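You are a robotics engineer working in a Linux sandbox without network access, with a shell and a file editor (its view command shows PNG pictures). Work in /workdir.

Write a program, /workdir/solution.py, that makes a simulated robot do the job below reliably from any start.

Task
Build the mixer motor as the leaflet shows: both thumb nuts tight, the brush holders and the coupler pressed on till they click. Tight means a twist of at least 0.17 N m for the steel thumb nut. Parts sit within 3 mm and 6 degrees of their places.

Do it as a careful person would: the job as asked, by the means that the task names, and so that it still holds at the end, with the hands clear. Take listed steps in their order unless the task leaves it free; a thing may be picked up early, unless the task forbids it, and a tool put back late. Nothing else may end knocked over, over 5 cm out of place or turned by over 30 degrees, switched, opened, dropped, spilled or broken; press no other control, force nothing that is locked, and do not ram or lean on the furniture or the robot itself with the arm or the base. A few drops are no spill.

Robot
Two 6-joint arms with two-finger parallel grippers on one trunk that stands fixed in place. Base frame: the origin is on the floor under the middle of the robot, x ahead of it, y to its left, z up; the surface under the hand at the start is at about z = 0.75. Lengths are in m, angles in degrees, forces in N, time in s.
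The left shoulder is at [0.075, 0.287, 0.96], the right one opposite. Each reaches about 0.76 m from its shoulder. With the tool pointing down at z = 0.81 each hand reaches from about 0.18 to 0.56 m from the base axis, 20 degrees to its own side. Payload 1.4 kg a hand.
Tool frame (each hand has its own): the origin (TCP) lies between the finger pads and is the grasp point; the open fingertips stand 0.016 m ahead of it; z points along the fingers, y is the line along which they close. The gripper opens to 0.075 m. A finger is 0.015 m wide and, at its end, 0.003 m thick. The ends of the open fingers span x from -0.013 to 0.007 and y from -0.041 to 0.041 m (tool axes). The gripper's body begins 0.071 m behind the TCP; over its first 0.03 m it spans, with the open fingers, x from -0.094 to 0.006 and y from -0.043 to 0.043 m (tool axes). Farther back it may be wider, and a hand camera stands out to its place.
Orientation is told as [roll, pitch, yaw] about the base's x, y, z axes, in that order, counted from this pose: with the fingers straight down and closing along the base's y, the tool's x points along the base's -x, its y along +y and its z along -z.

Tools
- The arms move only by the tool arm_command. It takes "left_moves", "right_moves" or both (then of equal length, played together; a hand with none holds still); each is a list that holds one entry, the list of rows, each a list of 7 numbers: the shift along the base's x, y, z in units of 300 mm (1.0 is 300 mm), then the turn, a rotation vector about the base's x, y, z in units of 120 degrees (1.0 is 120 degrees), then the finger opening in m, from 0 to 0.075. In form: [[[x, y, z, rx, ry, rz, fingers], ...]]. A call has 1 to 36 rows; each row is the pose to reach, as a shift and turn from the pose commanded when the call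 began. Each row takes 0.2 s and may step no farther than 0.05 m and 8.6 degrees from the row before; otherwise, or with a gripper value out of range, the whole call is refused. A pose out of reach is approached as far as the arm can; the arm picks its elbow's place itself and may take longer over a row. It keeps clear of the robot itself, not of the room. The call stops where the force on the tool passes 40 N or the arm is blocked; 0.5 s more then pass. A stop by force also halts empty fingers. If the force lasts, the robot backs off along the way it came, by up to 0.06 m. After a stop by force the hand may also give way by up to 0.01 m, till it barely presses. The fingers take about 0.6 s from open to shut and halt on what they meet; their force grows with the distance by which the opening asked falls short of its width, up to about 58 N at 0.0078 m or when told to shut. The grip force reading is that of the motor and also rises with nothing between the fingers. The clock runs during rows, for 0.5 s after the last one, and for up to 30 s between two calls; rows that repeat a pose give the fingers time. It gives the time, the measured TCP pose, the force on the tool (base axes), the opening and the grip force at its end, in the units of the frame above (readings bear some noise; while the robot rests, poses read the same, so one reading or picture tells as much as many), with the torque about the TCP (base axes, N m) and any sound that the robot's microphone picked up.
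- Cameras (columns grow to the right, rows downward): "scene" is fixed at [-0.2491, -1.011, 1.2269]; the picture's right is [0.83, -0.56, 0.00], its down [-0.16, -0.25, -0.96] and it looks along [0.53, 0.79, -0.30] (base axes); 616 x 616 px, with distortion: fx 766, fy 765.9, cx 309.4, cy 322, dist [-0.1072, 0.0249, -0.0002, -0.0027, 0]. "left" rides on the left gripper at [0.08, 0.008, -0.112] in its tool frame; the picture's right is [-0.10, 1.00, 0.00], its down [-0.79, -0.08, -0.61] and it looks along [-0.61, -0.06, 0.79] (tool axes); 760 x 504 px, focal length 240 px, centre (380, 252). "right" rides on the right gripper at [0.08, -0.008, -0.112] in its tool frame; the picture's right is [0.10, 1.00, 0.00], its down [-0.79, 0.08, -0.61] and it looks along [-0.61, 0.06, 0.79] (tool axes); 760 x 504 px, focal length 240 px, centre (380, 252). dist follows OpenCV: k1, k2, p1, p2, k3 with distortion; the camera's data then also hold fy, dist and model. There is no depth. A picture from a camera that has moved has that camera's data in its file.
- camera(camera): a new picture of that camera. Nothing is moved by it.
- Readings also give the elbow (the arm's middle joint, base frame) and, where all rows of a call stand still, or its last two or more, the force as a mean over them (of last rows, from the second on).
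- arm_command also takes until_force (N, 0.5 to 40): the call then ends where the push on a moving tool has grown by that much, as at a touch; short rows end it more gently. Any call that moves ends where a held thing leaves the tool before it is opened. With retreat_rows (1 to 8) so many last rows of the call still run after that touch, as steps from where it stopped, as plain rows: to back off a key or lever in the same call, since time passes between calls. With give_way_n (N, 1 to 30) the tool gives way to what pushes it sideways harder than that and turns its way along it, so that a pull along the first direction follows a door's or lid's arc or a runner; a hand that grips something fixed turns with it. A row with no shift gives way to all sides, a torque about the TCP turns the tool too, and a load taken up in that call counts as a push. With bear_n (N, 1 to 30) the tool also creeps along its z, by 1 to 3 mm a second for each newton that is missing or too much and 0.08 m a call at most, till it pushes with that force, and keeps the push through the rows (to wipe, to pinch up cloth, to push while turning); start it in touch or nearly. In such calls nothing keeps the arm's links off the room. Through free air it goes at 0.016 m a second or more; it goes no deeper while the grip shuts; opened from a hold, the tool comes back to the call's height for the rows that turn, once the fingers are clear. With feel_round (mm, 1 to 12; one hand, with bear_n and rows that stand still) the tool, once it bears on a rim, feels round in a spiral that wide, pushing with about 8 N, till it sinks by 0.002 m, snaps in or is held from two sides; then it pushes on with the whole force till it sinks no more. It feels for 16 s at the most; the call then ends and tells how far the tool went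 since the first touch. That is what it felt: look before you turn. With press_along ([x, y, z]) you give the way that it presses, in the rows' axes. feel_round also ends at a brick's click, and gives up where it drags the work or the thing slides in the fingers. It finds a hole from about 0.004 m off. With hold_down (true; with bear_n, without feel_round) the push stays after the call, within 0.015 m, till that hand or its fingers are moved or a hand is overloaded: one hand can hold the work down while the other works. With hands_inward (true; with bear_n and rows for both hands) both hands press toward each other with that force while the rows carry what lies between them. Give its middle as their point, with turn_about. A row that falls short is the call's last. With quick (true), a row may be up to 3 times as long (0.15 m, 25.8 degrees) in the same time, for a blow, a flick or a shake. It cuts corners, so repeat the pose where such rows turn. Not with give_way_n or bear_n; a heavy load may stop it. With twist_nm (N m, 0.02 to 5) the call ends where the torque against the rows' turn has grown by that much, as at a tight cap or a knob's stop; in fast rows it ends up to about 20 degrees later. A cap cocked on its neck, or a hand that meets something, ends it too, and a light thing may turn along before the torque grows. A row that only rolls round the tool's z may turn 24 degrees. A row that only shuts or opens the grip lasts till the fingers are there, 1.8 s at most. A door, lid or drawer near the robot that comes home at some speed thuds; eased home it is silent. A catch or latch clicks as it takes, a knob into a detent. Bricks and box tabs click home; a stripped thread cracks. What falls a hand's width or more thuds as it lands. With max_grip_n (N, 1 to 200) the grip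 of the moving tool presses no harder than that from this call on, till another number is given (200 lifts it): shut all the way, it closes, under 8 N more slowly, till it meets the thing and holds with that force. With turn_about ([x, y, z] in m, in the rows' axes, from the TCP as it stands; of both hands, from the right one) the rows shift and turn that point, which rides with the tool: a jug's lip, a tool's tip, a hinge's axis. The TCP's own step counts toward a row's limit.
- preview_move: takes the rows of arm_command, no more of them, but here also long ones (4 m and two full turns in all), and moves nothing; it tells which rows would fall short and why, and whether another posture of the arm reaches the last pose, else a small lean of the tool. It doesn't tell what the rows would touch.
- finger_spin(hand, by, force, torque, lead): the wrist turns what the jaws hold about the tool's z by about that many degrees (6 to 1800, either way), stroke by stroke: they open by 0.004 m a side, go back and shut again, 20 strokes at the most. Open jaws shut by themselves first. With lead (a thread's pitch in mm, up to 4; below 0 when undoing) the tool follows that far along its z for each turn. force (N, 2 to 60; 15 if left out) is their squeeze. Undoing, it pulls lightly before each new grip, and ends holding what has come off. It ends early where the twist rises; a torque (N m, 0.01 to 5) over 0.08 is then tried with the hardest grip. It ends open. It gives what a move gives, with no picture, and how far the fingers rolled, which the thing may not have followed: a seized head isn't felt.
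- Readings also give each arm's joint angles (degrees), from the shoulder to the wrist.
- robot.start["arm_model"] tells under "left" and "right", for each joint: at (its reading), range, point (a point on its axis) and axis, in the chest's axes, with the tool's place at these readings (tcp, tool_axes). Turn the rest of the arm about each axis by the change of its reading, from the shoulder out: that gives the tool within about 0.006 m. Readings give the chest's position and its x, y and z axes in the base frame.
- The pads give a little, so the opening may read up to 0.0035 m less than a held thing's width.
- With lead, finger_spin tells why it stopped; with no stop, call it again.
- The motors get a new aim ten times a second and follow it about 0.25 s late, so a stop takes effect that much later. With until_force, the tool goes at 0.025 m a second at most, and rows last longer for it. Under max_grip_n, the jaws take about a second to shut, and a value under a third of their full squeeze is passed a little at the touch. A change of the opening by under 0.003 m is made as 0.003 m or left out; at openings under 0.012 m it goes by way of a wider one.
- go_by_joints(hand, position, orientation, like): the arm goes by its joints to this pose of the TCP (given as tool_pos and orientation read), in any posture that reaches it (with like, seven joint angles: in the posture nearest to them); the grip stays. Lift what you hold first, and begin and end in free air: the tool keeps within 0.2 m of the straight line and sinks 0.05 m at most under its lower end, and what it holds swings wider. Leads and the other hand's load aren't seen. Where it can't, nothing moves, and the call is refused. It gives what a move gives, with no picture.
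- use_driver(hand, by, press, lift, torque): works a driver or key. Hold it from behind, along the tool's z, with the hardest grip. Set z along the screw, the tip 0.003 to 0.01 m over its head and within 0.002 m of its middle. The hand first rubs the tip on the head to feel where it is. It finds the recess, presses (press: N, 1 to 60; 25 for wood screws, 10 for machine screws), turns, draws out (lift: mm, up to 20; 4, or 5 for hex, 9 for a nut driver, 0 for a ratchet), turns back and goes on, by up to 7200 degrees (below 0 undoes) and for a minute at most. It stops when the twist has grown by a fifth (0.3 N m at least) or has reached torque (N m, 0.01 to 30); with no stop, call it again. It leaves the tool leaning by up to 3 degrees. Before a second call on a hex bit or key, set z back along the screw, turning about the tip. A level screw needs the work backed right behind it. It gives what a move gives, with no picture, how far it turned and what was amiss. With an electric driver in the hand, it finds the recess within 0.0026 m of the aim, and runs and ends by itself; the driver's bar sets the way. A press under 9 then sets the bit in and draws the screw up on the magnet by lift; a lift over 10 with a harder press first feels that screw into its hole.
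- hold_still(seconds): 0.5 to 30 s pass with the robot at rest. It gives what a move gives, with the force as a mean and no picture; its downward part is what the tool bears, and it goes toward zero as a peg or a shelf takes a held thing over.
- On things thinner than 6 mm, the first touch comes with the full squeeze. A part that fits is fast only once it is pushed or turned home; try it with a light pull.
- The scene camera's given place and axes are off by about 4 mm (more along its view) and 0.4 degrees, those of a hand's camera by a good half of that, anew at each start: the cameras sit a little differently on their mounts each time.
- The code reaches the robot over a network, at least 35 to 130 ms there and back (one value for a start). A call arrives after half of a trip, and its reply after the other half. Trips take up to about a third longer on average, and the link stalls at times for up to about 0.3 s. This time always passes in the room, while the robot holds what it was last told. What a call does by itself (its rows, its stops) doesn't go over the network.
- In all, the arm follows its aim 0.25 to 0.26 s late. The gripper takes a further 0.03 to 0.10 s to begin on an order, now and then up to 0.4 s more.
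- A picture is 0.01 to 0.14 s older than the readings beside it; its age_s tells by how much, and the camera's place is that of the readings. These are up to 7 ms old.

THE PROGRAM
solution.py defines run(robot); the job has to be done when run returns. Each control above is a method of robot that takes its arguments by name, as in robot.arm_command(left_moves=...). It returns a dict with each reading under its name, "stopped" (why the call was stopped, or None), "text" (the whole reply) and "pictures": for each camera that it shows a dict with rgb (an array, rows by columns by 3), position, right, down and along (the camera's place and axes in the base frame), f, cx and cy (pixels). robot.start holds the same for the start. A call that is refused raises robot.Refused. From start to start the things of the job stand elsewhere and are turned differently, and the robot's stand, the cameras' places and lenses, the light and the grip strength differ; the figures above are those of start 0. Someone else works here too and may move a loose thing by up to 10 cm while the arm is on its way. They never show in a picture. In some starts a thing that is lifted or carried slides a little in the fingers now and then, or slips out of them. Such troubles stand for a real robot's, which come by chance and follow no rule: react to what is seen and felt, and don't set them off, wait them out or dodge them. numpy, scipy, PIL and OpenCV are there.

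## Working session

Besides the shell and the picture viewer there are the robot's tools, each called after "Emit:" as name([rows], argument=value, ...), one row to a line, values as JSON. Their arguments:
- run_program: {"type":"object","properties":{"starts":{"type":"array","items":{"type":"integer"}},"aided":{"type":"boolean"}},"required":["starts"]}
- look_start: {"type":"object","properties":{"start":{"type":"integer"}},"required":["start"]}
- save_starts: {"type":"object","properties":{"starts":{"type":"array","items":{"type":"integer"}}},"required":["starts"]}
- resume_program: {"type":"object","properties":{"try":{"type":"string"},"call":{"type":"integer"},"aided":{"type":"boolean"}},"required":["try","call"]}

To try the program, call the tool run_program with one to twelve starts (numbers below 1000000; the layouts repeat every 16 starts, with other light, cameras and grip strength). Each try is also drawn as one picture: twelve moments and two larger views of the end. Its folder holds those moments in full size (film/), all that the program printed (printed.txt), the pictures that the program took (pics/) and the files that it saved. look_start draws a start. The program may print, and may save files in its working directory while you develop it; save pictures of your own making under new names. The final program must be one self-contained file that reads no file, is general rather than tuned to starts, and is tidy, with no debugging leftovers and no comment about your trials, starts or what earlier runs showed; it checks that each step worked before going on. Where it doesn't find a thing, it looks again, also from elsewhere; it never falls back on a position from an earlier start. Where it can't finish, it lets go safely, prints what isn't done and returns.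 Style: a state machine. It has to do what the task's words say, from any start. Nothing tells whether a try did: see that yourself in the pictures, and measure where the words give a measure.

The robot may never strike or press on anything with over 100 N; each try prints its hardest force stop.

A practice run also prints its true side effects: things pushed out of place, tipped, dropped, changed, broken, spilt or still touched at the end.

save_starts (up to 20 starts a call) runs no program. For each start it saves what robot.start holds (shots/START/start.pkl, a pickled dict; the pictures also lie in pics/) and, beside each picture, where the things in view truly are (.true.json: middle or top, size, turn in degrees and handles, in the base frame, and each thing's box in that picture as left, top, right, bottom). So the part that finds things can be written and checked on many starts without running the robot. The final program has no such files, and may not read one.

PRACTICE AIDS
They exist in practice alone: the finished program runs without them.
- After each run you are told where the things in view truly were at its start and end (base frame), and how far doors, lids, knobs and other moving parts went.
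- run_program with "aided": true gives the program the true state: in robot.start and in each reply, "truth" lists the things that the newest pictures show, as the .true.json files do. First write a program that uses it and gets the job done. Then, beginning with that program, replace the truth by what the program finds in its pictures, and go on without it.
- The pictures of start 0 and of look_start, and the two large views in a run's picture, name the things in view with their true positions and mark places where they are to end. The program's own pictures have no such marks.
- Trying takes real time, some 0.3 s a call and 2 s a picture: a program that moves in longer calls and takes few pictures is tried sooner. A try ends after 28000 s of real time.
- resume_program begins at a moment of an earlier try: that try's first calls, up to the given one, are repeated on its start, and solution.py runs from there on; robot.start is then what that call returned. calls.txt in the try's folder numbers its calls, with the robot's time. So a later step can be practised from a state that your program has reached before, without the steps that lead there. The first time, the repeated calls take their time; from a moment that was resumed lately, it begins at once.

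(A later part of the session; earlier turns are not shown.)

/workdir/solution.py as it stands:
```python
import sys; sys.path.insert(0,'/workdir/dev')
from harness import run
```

```bash
cd /workdir; wc -l src/*.py; cat dev/cfg.py; cat dev/harness.py; cat dev/build.py
```

```text
    92 src/a_geometry.py
   128 src/b_shape.py
   157 src/c_catalog.py
   136 src/d_arm.py
   123 src/e_view.py
   113 src/f_calibrate.py
   164 src/g_fit.py
   161 src/h_find.py
   193 src/i_hand.py
   182 src/j_world.py
   251 src/k_plan.py
   233 src/l_steps.py
   508 src/m_job.py
  2441 total
DROPS={0:[ARMATURE,BLUE,BRIDGE,NUT,FAN,COUPLER],1:[BEARING,HOLDER,STATOR,ARMATURE,COUPLER],2:[HOLDER,BRASS,ARMATURE,BRIDGE,FAN],3:[BEARING,STATOR,BLUE,NUT,COUPLER],
       4:[BRASS,ARMATURE,NUT,FAN,COUPLER],5:[BEARING,HOLDER,BRASS,BLUE,BRIDGE],6:[STATOR,ARMATURE,BRIDGE,NUT,FAN],7:[HOLDER,BRASS,BLUE,NUT,BEARING,COUPLER]}
def hook(job,R):
    if not hasattr(Hand,'plain_follow'):
        start=int(os.getcwd().split('start')[-1].split('_')[0]);todo=list(DROPS[start%8]);rng=np.random.default_rng(start);Hand.plain_follow=Hand.follow
        def follow(h,postures,pace=.04):
            j=R.job
            if not(j.state is State.BRING and h.load and j.step and h.load.kind in todo): return h.plain_follow(postures,pace)
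            todo.remove(h.load.kind)
            legs=zip([joints_for(h.name,h.command)]+postures,postures);C=chain(h.name,np.vstack([swing(h.name,a,b,pace) for a,b in legs]))[0]
            C=np.vstack([straight(a,b,.049) for a,b in zip([h.command,*C],C)]);k=int(rng.uniform(.1,.85)*len(C));n=min(k+3,len(C),36);k=max(n-3,0)
            rows=np.c_[gap(h.command,C[:n])/ROW_UNITS,np.where(np.arange(n)>=k,min(h.width+.012,.075),h.opening)]
            h.note(R.arm_command(**{h.name+'_moves':[rows.tolist()]}));h.command=C[n-1];h.set_fingers(h.opening)
            print('   #%d DROPPED'%R.n,h.load.kind.name,'row',k,'of',len(C),'at',h.held.middle,'motor',j.world.motor.middle)
            raise Setback('dropped on purpose')
        Hand.follow=follow
    return R.t>2300 or job.setbacks>6
# dev harness: logs, checkpoints, truth comparison. solution.py stub: from harness import run
import sys,os,time,re,glob,traceback,io; sys.path.insert(0,'/workdir/dev')
os.environ['OMP_NUM_THREADS']='1';os.environ['OPENBLAS_NUM_THREADS']='1'
import lib,build,pickle; build.load(globals())
np.set_printoptions(suppress=True,precision=2,linewidth=200);cv2.setNumThreads(1)
NAMES={'motor frame':FRAME,'ball bearing':BEARING,'long brass pillar':BRASS,'short blue pillar':BLUE,'stator':STATOR,'armature':ARMATURE,'bearing bridge':BRIDGE,'cooling fan':FAN,'brush holder':HOLDER,'steel thumb nut':NUT,'black coupler':COUPLER,'peg board':BOARD}
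STD=('left_','right_','chest','t:')
class Proxy:
    def __init__(s,robot): s.r=robot;s.start=robot.start;s.Refused=robot.Refused;s.n=0;s.truth={};s.t=0;s.job=None;s.last=None;s.log=[]
    def __getattr__(s,name):
        def call(**k):
            r=getattr(s.r,name)(**k);s.n+=1;s.last=r;s.t=r.get('t',s.t)
            if r.get('truth'): s.truth=r['truth']
            extra=[l for l in r['text'].split('\n') if l.strip() and not l.startswith(STD)]
            if name!='camera' and (r.get('stopped') or name!='arm_command' or any('joints allow' not in l for l in extra)): print('   #%d'%s.n,name,{a:b for a,b in k.items() if 'moves' not in a},r.get('stopped'),[l[:400] for l in extra if 'joints allow' not in l])
            return r
        return call
def ident(o):
    if isinstance(o,Proxy): return 'robot'
    if isinstance(o,Kind) and o in KINDS: return 'K%d'%KINDS.index(o)
    if isinstance(o,Step):
        for i,st in enumerate(STAGES):
            if o in st: return 'S%d,%d'%(i,st.index(o))
class P(pickle.Pickler):
    def persistent_id(s,o): return ident(o)
def load_job(f,robot):
    class U(pickle.Unpickler):
        def persistent_load(s,i): return robot if i=='robot' else KINDS[int(i[1:])] if i[0]=='K' else STAGES[int(i[1:].split(',')[0])][int(i.split(',')[1])]
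        def find_class(s,m,n): return globals()[n] if m in('harness','__main__','off') else super().find_class(m,n)
    return U(open(f,'rb')).load()
def truth_in_frame(R,kinds=None):
    f=[t for t in R.truth if t['name']=='motor frame']
    if not f: return 'no frame in view'
    f=f[0];F=pose(about('z',f['yaw']),[*f['centre'][:2],.75]);out=[]
    for t in R.truth:
        p=carry(inverse(F),np.array(t['centre']))*1e3
        if t is not f and abs(p[0])<62 and abs(p[1])<45 and (kinds is None or NAMES.get(t['name']) in kinds): out.append('%s (%.1f %.1f z0 %.1f) t%s y%d'%(t['name'].split()[-1],p[0],p[1],p[2]-t['size'][2]*500,t['tilt'],wrap(t['yaw']-f['yaw'])))
    return 'frame %s %s t%s: '%(f['centre'][:2],f['yaw'],f['tilt'])+'; '.join(out)
def wrapm(cls,name,after):
    f=getattr(cls,name)
    def g(self,*a,**k):
        b=after(self,None,a,k,None,True);r=f(self,*a,**k);after(self,r,a,k,b,False);return r
    setattr(cls,name,g)
def install(R):
    def send(h,r,a,k,b,pre):
        if pre: return (h.command.copy(),h.read.copy())
        R.log.append(dict(n=R.n,t=R.t,hand=h.name,c0=b[0],r0=b[1],rows=np.array(a[0][-3:]),c=h.command,r=h.read,F=h.force,w=h.width,load=h.load.kind.name if h.load else None,state=R.job.state.name))
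        if R.job.state.name=='TIGHTEN' and len(a[0])==4 and np.allclose(a[0][0],a[0][3]): print('   #%d twist %.2f lag %.1f'%(R.n,h.twist,np.degrees(gap(h.read,h.command)[5])))
    wrapm(Hand,'send',send)
    def feel(h,r,a,k,b,pre):
        if not pre: print('   #%d work'%R.n,a[1:],'at',(inverse(R.job.world.motor.pose)@h.held.pose)[:3,3]*1e3 if h.load else h.tool[2,3]*1e3-750,'miss',gap(h.tool,a[0])/STEP,'F',h.force)
    wrapm(Hand,'work_to',feel)
    def arr(h,r,a,k,b,pre):
        if not pre: print('   #%d arrive miss'%R.n,gap(h.tool,a[0])/STEP)
    wrapm(Hand,'arrive',arr)
    def fing(h,r,a,k,b,pre):
        if not pre and R.job.state.name!='TIGHTEN': print('   #%d fingers %.1f -> %.1f'%(R.n,a[0]*1e3,h.width*1e3),R.last[h.name+'_finger_force'])
    wrapm(Hand,'set_fingers',fing)
    def look(h,v,a,k,b,pre):
        if pre: return R.n
        if R.n>b+1: print('   #%d UNSETTLED look'%R.n,R.n-b)
        v.n=R.n;R.view=v;os.makedirs('v',exist_ok=True)
        pickle.dump(dict(png=cv2.imencode('.png',v.rgb)[1],f=v.focal,hand=v.hand,joints=v.joints,opening=v.opening,cal=h.calibration.values,truth=R.truth,state=R.job.state.name),open('v/%04d.pkl'%R.n,'wb'))
    wrapm(Hand,'look',look)
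    def load(j,r,a,k,b,pre):
        if pre: return j.hand.load.pose.copy()
        H=j.hand.held;tr=[t for t in R.truth if NAMES.get(t['name']) is H.kind];e=min([(np.array(t['centre'])-H.middle)*1e3 for t in tr],key=length) if tr else None
        print('   #%d load match %.2f'%(R.n,r),'shift',gap(b,j.hand.load.pose)/STEP,'truth-est',e)
    wrapm(Job,'see_load',load)
    def mot(j,r,a,k,b,pre):
        if pre: return j.world.motor.pose.copy()
        tr=[t for t in R.truth if t['name']=='motor frame'];print('   #%d motor match %.2f'%(R.n,r),'shift',gap(b,j.world.motor.pose)/STEP,'part at',j.hand.load and (inverse(j.world.motor.pose)@j.hand.held.pose)[:3,3]*1e3,j.hand.load and truth_in_frame(R,[j.hand.load.kind]).split(':')[-1])
    wrapm(Job,'see_motor',mot)
    def fitd(j,r,a,k,b,pre):
        if not pre: print('   #%d FITTED'%R.n,j.step.kind.name,len(a[0]),'match %.2f'%r,j.offset is not None and j.offset*1e3,truth_in_frame(R,[j.step.kind]).split(':')[-1])
    wrapm(Job,'see_placed',fitd)
    def push(h,r,a,k,b,pre):
        if not pre: print('   #%d push'%R.n,a[2],'at',(inverse(R.job.world.motor.pose)@h.held.pose)[:3,3]*1e3,'miss',gap(h.tool,a[0])/STEP,'F',h.force)
    wrapm(Hand,'push',push)
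    def take(j,r,a,k,b,pre):
        if pre: return
        H=j.hand.held;tr=[t for t in R.truth if NAMES.get(t['name']) is H.kind];e=min([(np.array(t['centre'])-H.middle)*1e3 for t in tr],key=length) if tr else None
        print('   #%d TAKEN miss'%R.n,gap(j.hand.tool,a[0])/STEP,'truth-est',e)
    wrapm(Job,'take',take)
    sa=globals()['see_again']
    def see(thing,view,others,reaches,least):
        b=thing.pose.copy();m=sa(thing,view,others,reaches,least)
        if thing is not R.job.world.motor:
            tr=[t for t in R.truth if NAMES.get(t['name']) is thing.kind];e=min([(np.array(t['centre'])-thing.middle)*1e3 for t in tr],key=length) if tr else None
            print('   #%d SEEN'%R.n,thing.kind.name,'match %.2f'%m,'shift',gap(b,thing.pose)/STEP,'truth-est',e)
        return m
    globals()['see_again']=see
    def upd(w,r,a,k,b,pre):
        if pre: return list(w.things)
        print('   #%d UPDATE lost'%R.n,[(t.kind.name,t.middle) for t in b if t not in w.things],'found',[(t.kind.name,t.middle,t.rest) for t in w.things if t not in b],'missing',[k.name for k in w.missing()])
        print('      truth',[(t['name'],t['centre'],t['tilt']) for t in R.truth if t['name'] in NAMES and t['centre'][2]<.83 and min(length(u.middle-t['centre']) for u in w.everything())>.005 and length((w.motor.middle-t['centre'])[:2])>.045])
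    wrapm(World,'update',upd)
def show(job,R,tag='',kinds=None,look=True):
    h=job.hand;F=h.force;txt=[l[:300] for l in h.text.split('\n') if l.strip() and not l.startswith(STD) and 'joints allow' not in l]
    if look: h.look()
    p=carry(inverse(job.world.motor.pose),h.held.pose[:3,3] if h.load else h.tool[:3,3])*1e3
    print('#%d %s'%(R.n,tag),'est',p,'cmd-read',gap(h.read,h.command)/STEP,'F',F,'w %.1f'%(h.width*1e3),truth_in_frame(R,kinds))
def run(robot):
    out=sys.stdout;sys.stdout=open('out.txt','w',buffering=1);R=Proxy(robot);cfg={}
    exec(open('/workdir/dev/cfg.py').read(),globals(),cfg);globals().update(cfg)
    start=int(os.getcwd().split('start')[-1].split('_')[0].split('/')[0]);job=None
    if robot.start.get('t',0)>0 or 't' not in robot.start:
        f=cfg['RESUME'];f=f[start] if isinstance(f,dict) else f;later=f[2:];f=glob.glob('/workdir/runs/%s_start%d/ck/%04d_*'%(f[0],start,f[1]));f=max(f,key=os.path.getmtime);job=load_job(f,R);R.n=int(os.path.basename(f).split('_')[0]);print('resumed',f)
        if later:
            R.n=later[0]
            for h in job.hands.values(): h.note(robot.start);h.forget_command()
    else: job=Job(R)
    R.job=job;install(R);os.makedirs('ck',exist_ok=True);t0=time.time()
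    try:
        while job.state is not State.END:
            st=job.state;m=job.move
            with open('ck/%04d_%s.pkl'%(R.n,st.name),'wb') as f: P(f).dump(job)
            print('== #%d %s t=%.0f real=%.0f cpu=%.0f'%(R.n,st.name,R.t,time.time()-t0,time.process_time()),'%s %s pitch %d pinch %d cost %.1f %s -> %s'%(m.source.thing.kind.name,m.hand,m.grasp.pitch,PINCHES[m.source.thing.kind].index(m.grasp.pinch),m.cost,(m.source.thing.middle,m.source.thing.rest),job.step.seat if job.step else (m.target.thing.middle,m.target.thing.rest)) if st is State.PICK else '')
            if cfg.get('hook') and cfg['hook'](job,R): break
            job.advance()
            if st.name in('RELEASE','HAUL') and R.truth: print('   TRUTH',truth_in_frame(R,[job.step.kind] if job.move and job.step else []))
            if os.path.exists('/workdir/STOP') or os.path.exists('STOP'): break
    except Exception: traceback.print_exc(file=sys.stdout);print(traceback.format_exc()[-600:],file=out)
    pickle.dump(R.log,open('moves.pkl','wb'));print('end',job.state,'left',sum(map(len,job.stages)),'t',R.t,'calls',R.n,'real',round(time.time()-t0),file=out)
import glob,sys
def source(): return ''.join(open(f).read() for f in sorted(glob.glob('/workdir/src/*.py')))
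def load(ns):
    for f in sorted(glob.glob('/workdir/src/*.py')): exec(compile(open(f).read(),f,'exec'),ns)
if __name__=='__main__': open('/workdir/solution.py','w').write(source())
```

```bash
cd /workdir; cat src/a_geometry.py src/b_shape.py src/c_catalog.py
```

```text
import re
from copy import copy
from dataclasses import dataclass, replace
from enum import Enum, auto
from functools import cached_property, lru_cache
from itertools import cycle, islice, product

import cv2
import numpy as np
from scipy import sparse
from scipy.sparse.csgraph import connected_components
from scipy.spatial import ConvexHull, cKDTree
from scipy.spatial.transform import Rotation

MM = 1e-3
UP = np.array([0.0, 0.0, 1.0])
BENCH = 0.75
STEP = np.array([MM, MM, MM, np.radians(1), np.radians(1), np.radians(1)])      # a pose step in mm and degrees


# ---------------------------------------------------------------- geometry

def pose(rotation=np.eye(3), position=(0, 0, 0)):
    T = np.zeros(np.broadcast_shapes(np.shape(rotation)[:-2], np.shape(position)[:-1]) + (4, 4))
    T[..., :3, :3], T[..., :3, 3], T[..., 3, 3] = rotation, position, 1
    return T


def turn(vector):
    return Rotation.from_rotvec(vector).as_matrix()


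def turn_vector(rotation):
    return Rotation.from_matrix(rotation).as_rotvec()


def about(axis, degrees):
    c, s = np.cos(np.radians(degrees)), np.sin(np.radians(degrees))
    i, j = (("xyz".index(axis) + k) % 3 for k in (1, 2))
    R = np.tile(np.eye(3), np.shape(degrees) + (1, 1))
    R[..., i, i], R[..., i, j], R[..., j, i], R[..., j, j] = c, -s, s, c
    return R


def inverse(T):
    return np.linalg.inv(T)


def carry(T, points):
    """Points given in T's axes, in the axes that T is given in. With many T, one set of points for each."""
    origin = T[:3, 3] if T.ndim == 2 else T[..., None, :3, 3]
    return np.asarray(points) @ np.swapaxes(T[..., :3, :3], -1, -2) + origin


def shifted(T, shift):
    return pose(T[..., :3, :3], T[..., :3, 3] + shift)


def nudged(T, step):
    """T shifted by step[:3] and turned about its own origin by step[3:]."""
    return pose(turn(step[..., 3:]) @ T[..., :3, :3], T[..., :3, 3] + step[..., :3])


def gap(A, B):
    """The step that nudges A to B."""
    turning = turn_vector(B[..., :3, :3] @ np.swapaxes(A[..., :3, :3], -1, -2))
    return np.concatenate([B[..., :3, 3] - A[..., :3, 3], turning], -1)


def heading(T):
    return angle(T[..., 1, 0], T[..., 0, 0])


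def angle(y, x):
    return np.degrees(np.arctan2(y, x))


def wrap(degrees, period=360):
    return (degrees + period / 2) % period - period / 2


def length(v):
    return np.linalg.norm(v, axis=-1)


def unit(v):
    return v / np.maximum(length(v), 1e-12)[..., None]


def half_spaces(points):
    """Rows [n, d] of the convex hull of points: n.p + d < 0 inside."""
    return np.unique(ConvexHull(points).equations.round(7), axis=0)


# ---------------------------------------------------------------- shapes

class Shape:
    """Edges, solids and colour marks of a thing. Built in mm, kept in m."""

    def __init__(self, spacing=2.0):
        self.spacing = spacing
        self.points, self.tangents, self.skin, self.marks = np.zeros((4, 0, 3))
        self.barrels, self.solids, self.colour = [], [], None

    def _edge(self, points, tangents):
        self.points = np.vstack([self.points, points * MM])
        self.tangents = np.vstack([self.tangents, tangents])
        return self

    def line(self, a, b):
        a, b = np.array(a, float), np.array(b, float)
        n = max(1, round(length(b - a) / self.spacing))
        return self._edge(a + (b - a) * (np.arange(n)[:, None] + 0.5) / n, np.tile(unit(b - a), (n, 1)))

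    def loop(self, corners, *heights):
        for z in heights:
            for a, b in zip(corners, np.roll(corners, -1, 0)):
                self.line([*a, z], [*b, z])
        return self

    def posts(self, corners, z0, z1):
        for corner in corners:
            self.line([*corner, z0], [*corner, z1])
        return self

    def circle(self, r, *heights, at=(0, 0), arc=(0, 360)):
        span = arc[1] - arc[0]
        n = max(round(12 * span / 360), round(np.radians(span) * r / self.spacing))
        a = np.radians(arc[0] + span * (np.arange(n) + 0.5) / n)
        for z in heights:
            self._edge(np.c_[at[0] + r * np.cos(a), at[1] + r * np.sin(a), np.full(n, z)],
                       np.c_[-np.sin(a), np.cos(a), np.zeros(n)])
        return self

    def prism(self, corners, z0, z1):
        """A convex solid: it hides what lies behind it and is in the gripper's way."""
        self.solids.append(half_spaces(np.array([[*c, z] for c in corners for z in (z0, z1)]) * MM))
        middle = np.mean(corners, 0)
        rim = np.vstack([spaced(a, b, 7)[:-1] for a, b in zip(corners, np.roll(corners, -1, 0))])
        rings = int(length(rim - middle).min() / 9) + 1
        lid = np.vstack([middle + (rim - middle) * k / rings for k in range(1, rings + 1)])
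        layers = [at_height(rim, z) for z in spaced(z0, z1, 8)[:-1]] + [at_height(lid, z1)]
        self.skin = np.vstack([self.skin] + [layer * MM for layer in layers])
        return self

    def barrel(self, r, z0, z1, at=(0, 0)):
        """An upright cylinder; its two outline edges depend on the view."""
        heights = spaced(z0, z1, min(self.spacing, (z1 - z0) / 3))[1:-1]
        self.barrels.append((np.array([[*at, z] for z in heights]) * MM, r * MM))
        return self.prism(ring(r, 6 if r < 5 else 12, at), z0, z1)

    def rim(self, r, z):
        """A thin round wall's top: it is in the gripper's way, but hides nothing."""
        self.skin = np.vstack([self.skin, at_height(ring(r, 32), z) * MM])
        return self

    def paint(self, colour, corners, *heights):
        self.colour = np.array(colour)
        self.marks = np.vstack([self.marks, np.array([[*c, z] for c in corners for z in heights]) * MM])
        return self

    def join(self, other, T):
        """Takes in another shape, placed at T."""
        self._edge(carry(T, other.points) / MM, other.tangents @ T[:3, :3].T)
        self.skin = np.vstack([self.skin, carry(T, other.skin)])
        self.barrels += [(carry(T, centres), r) for centres, r in other.barrels]
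        self.solids += [planes @ inverse(T) for planes in other.solids]
        return self

    def outline(self, eye):
        """Edge points and tangents that show from eye, in the shape's own axes."""
        points, tangents = [self.points], [self.tangents]
        for centres, r in self.barrels:
            axis = unit(centres[-1] - centres[0])
            across = np.cross(axis, eye - centres[0])
            c, across = r / max(length(across), r), unit(across)
            for side in (1, -1):
                points.append(centres + r * (c * np.cross(across, axis) + side * np.sqrt(1 - c * c) * across))
                tangents.append(np.tile(axis, (len(centres), 1)))
        points, tangents = np.vstack(points), np.vstack(tangents)
        shown = ~hidden(eye, points, self.solids)
        return points[shown], tangents[shown]


def spaced(a, b, step):
    """Even steps from a to b, both included."""
    return np.linspace(a, b, int(np.ceil(np.linalg.norm(np.subtract(b, a)) / step)) + 1)


def at_height(spots, z):
    return np.insert(spots, 2, z, axis=-1)


def ring(r, n, at=(0, 0)):
    a = np.arange(n) * 2 * np.pi / n
    return np.c_[at[0] + r * np.cos(a), at[1] + r * np.sin(a)]


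def rectangle(half_x, half_y, at=(0, 0)):
    return mirrored([(half_x, half_y)]) + at


def mirrored(quarter):
    """A polygon from the corners of its first quadrant."""
    q = np.array(quarter, float)
    return np.vstack([q, q[::-1] * [-1, 1], -q, q[::-1] * [1, -1]])


def hidden(eye, points, solids, skin=0.6 * MM):
    """Which points lie behind one of the convex solids (shrunk by skin), seen from eye."""
    out = np.zeros(len(points), bool)
    for planes in solids:
        start = planes[:, :3] @ eye + planes[:, 3] + skin
        slope = (points - eye) @ planes[:, :3].T
        slope[np.abs(slope) < 1e-9] = 1e-9
        cut = -start / slope
        enter = np.where(slope < 0, cut, 0).max(1)
        leave = np.where(slope > 0, cut, 1).min(1)
        out |= enter < np.minimum(leave, 1)
    return out


# ---------------------------------------------------------------- the parts

STUD_X, STUD_TOP, SOCKET_Y = 40, 108, 28      # mm, in the frame's axes
PLANK, PLATE_TOP = 8, 14                      # mm, how thick the peg board and the frame's plate are
RED, GOLD, NAVY, COPPER = (180, 93, 78), (102, 73, 34), (56, 59, 80), (168, 95, 55)
STEEL, SLATE, BLACK = (175, 171, 162), (72, 66, 61), (52, 42, 32)


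def frame_shape():
    plate = mirrored([(64.3, 38.5), (62.7, 42.7), (58.5, 44.25)])
    shape = Shape(3.0).loop(plate, 2.4, 12.6).prism(plate, 0, 13.2)
    shape.spacing = 2.0
    shape.circle(17, 23.2).circle(13.2, 22.4).circle(6, 18.5).barrel(16.9, 14, 18.5)
    shape.prism(ring(13, 8), 18, 18.7).rim(15, 24)
    for side in (1, -1):
        block = rectangle(9.95, 11.45, (0, side * SOCKET_Y))
        shape.loop(block, 14.2, 28.9).loop(rectangle(5.2, 7.2, (0, side * SOCKET_Y)), 29.8).prism(block, 14, 29.4)
        shape.barrel(2.87, 14, STUD_TOP - 3, (side * STUD_X, 0)).circle(1.5, STUD_TOP - 0.3, at=(side * STUD_X, 0))
        shape.prism(ring(1.5, 3, (side * STUD_X, 0)), STUD_TOP - 3, STUD_TOP)
    return shape


def bearing_shape():
    shape = Shape().circle(12.9, 0.5, 9.4).barrel(12.9, 0.3, 9.6)
    return shape.circle(10.35, 0, 10).circle(6.9, 0, 10).circle(4.3, 0.6, 9.4).paint(RED, ring(8.6, 12), 0, 10)


def pillar_shape(height, colour):
    shape = Shape().circle(6.87, 0.6, height - 0.7).circle(3.5, 0.5, height - 0.5).barrel(6.9, 0.3, height - 0.3)
    return shape.paint(colour, ring(6.9, 12), 0.35 * height, 0.65 * height)


def holder_shape():
    body, peg = rectangle(7.3, 11.7), rectangle(4.1, 6.8)
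    shape = Shape().loop(body, 9.5, 22.7).posts(body, 10.5, 21.5).prism(rectangle(7.6, 11.9), 9.2, 22.8)
    shape.loop(peg, 0.3).posts(peg, 1, 9).prism(peg, 0, 9)
    for side, (half, y) in product((1, -1), ((4.1, 14.0), (2.5, 15.4))):
        face = [(x, side * y, z) for x, z in rectangle(half, half, (0, 16.1))]
        for a, b in zip(face, face[1:] + face[:1]):
            shape.line(a, b)
    return shape.prism(rectangle(4.1, 14.2), 12, 20.2).paint(SLATE, rectangle(7.8, 6), 12, 16, 20)


def stator_shape():
    core = mirrored([(47.9, 8.9), (21.8, 27.9)])
    shape = Shape(2.5).loop(core, 6.5, 25.8).posts(core, 7, 25).prism(core, 6.3, 26.2).circle(18.25, 6.3, 26.3)
    for side in (1, -1):
        shape.circle(3.1, 6.3, 26.3, at=(side * STUD_X, 0))
        winding = [(x, side * y) for x, y in ((-18, 17), (-9, 26), (9, 26), (18, 17))]
        shape.prism(winding, 26.2, 32).prism(winding, 1, 6.3)
    return shape


def armature_shape():
    shape = Shape().barrel(4, 2, 10).barrel(6.5, 10, 13).barrel(10, 13, 27).barrel(16, 28, 33)
    shape.barrel(17, 33.5, 54).barrel(15.4, 54, 61).barrel(6.5, 64, 73).barrel(3.95, 73, 121.5)
    shape.circle(10, 13).circle(17, 34, 54).circle(15.4, 61).circle(6.5, 73).circle(3.0, 122.7)
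    return shape.paint(COPPER, ring(11, 12), 61).paint(COPPER, ring(15.4, 12), 57.5).paint(COPPER, ring(10, 12), 20)


def bridge_shape():
    plate = mirrored([(50, 8), (14, 19)])
    shape = Shape(2.5).loop(plate, 0.2, 6.8).prism(plate, 0, 7)
    shape.circle(16.86, 12.3).circle(13.25, 11.2).prism(ring(16.86, 12), 7, 11.3).rim(15, 13)
    for side in (1, -1):
        shape.circle(3.2, 0, 7, at=(side * STUD_X, 0))
    return shape


def nut_shape():
    shape = Shape().circle(12.5, 4.5, 13.3).circle(2.95, 0.3, 13.6).barrel(12.5, 4.5, 13.7).barrel(7, 0, 4.5)
    return shape.paint(STEEL, ring(8.6, 12), 14)


def fan_shape():
    shape = Shape().circle(27.2, 8.4).circle(8.8, 17.2).circle(4.4, 17.8).prism(ring(27, 16), 6.3, 8.4)
    shape.prism(ring(8.5, 8), 0, 17.5)
    for direction in ring(1, 12):
        shape.line([*direction * 11, 18.4], [*direction * 26, 18.4])
    return shape.rim(27, 18)


def coupler_shape():
    shape = Shape().circle(14.8, 0.7, 15).barrel(14.85, 0.3, 15.3).prism(ring(11, 8), 15.3, 18)
    return shape.paint(BLACK, ring(14.85, 12), 5, 10)


def board_shape():
    plank, block = rectangle(99.7, 21.7), rectangle(21.7, 21.7, (78, 0))
    shape = Shape(3.0).loop(plank, 0.3, 7.8).prism(plank, 0, PLANK).loop(block, 21.8).prism(block, 8, 22)
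    for x in (-82, -44, -6, 32):
        shape.barrel(2.7, 8, 22, (x, 0))
    return shape.circle(4.4, 22, at=(78, 0))


@dataclass(eq=False)
class Kind:
    name: str
    shape: Shape
    height: float                   # mm
    count: int = 1
    period: float = 0               # degrees after which it looks the same; 0 if it is round
    rests: tuple = ((0, 0),)        # how it can lie: turn about its y, height of its origin (mm)
    reversible: bool = False        # the same upside down

    def __post_init__(self):
        self.radius = length(self.shape.skin[:, :2]).max()
        self.middle = np.array([0, 0, self.height / 2 * MM])
        self.extent = length(self.shape.skin - self.middle).max()

    def resting(self, rest, yaw, spot):
        """Its pose with its middle over spot."""
        tip, lift = rest
        R = about("z", yaw) @ about("y", tip)
        return pose(R, np.append(spot, BENCH + lift * MM) - (R @ self.middle) * [1, 1, 0])


FRAME = Kind("frame", frame_shape(), STUD_TOP, period=180)
BEARING = Kind("bearing", bearing_shape(), 10, 2, rests=((0, 0), (90, 13)), reversible=True)
HOLDER = Kind("brush holder", holder_shape(), 23, 2, 180, rests=((90, 7.9), (0, 0), (180, 23)))
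BRASS = Kind("brass pillar", pillar_shape(38, GOLD), 38, 2, rests=((0, 0), (90, 7)), reversible=True)
STATOR = Kind("stator", stator_shape(), 33, period=180)
ARMATURE = Kind("armature", armature_shape(), 123, rests=((0, 0), (90, 17)))
BLUE = Kind("blue pillar", pillar_shape(20, NAVY), 20, 2, rests=((0, 0), (90, 7)), reversible=True)
BRIDGE = Kind("bridge", bridge_shape(), 13, period=180)
NUT = Kind("thumb nut", nut_shape(), 14, 2, rests=((0, 0), (90, 12.5), (180, 14)))
FAN = Kind("fan", fan_shape(), 18, period=30)
COUPLER = Kind("coupler", coupler_shape(), 18, rests=((0, 0), (90, 15), (180, 18)))
BOARD = Kind("peg board", board_shape(), 22, period=360)
KINDS = (FRAME, BOARD, STATOR, BRIDGE, FAN, ARMATURE, BEARING, COUPLER, HOLDER, NUT, BRASS, BLUE)


@dataclass(eq=False)
class Thing:
    kind: Kind
    pose: np.ndarray
    rest: tuple = (0, 0)

    @property
    def settled(self):
        """Its pose, put exactly at the height and tilt of its rest."""
        return self.kind.resting(self.rest, angle(-self.pose[0, 1], self.pose[1, 1]), self.middle[:2])

    @property
    def middle(self):
        return carry(self.pose, self.kind.middle)

    @property
    def skin(self):
        return carry(self.pose, self.kind.shape.skin)

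    @property
    def turns(self):
        """Whether a turn about the vertical changes its looks."""
        return self.kind.period > 0 or abs(self.pose[2, 2]) < 0.9
```

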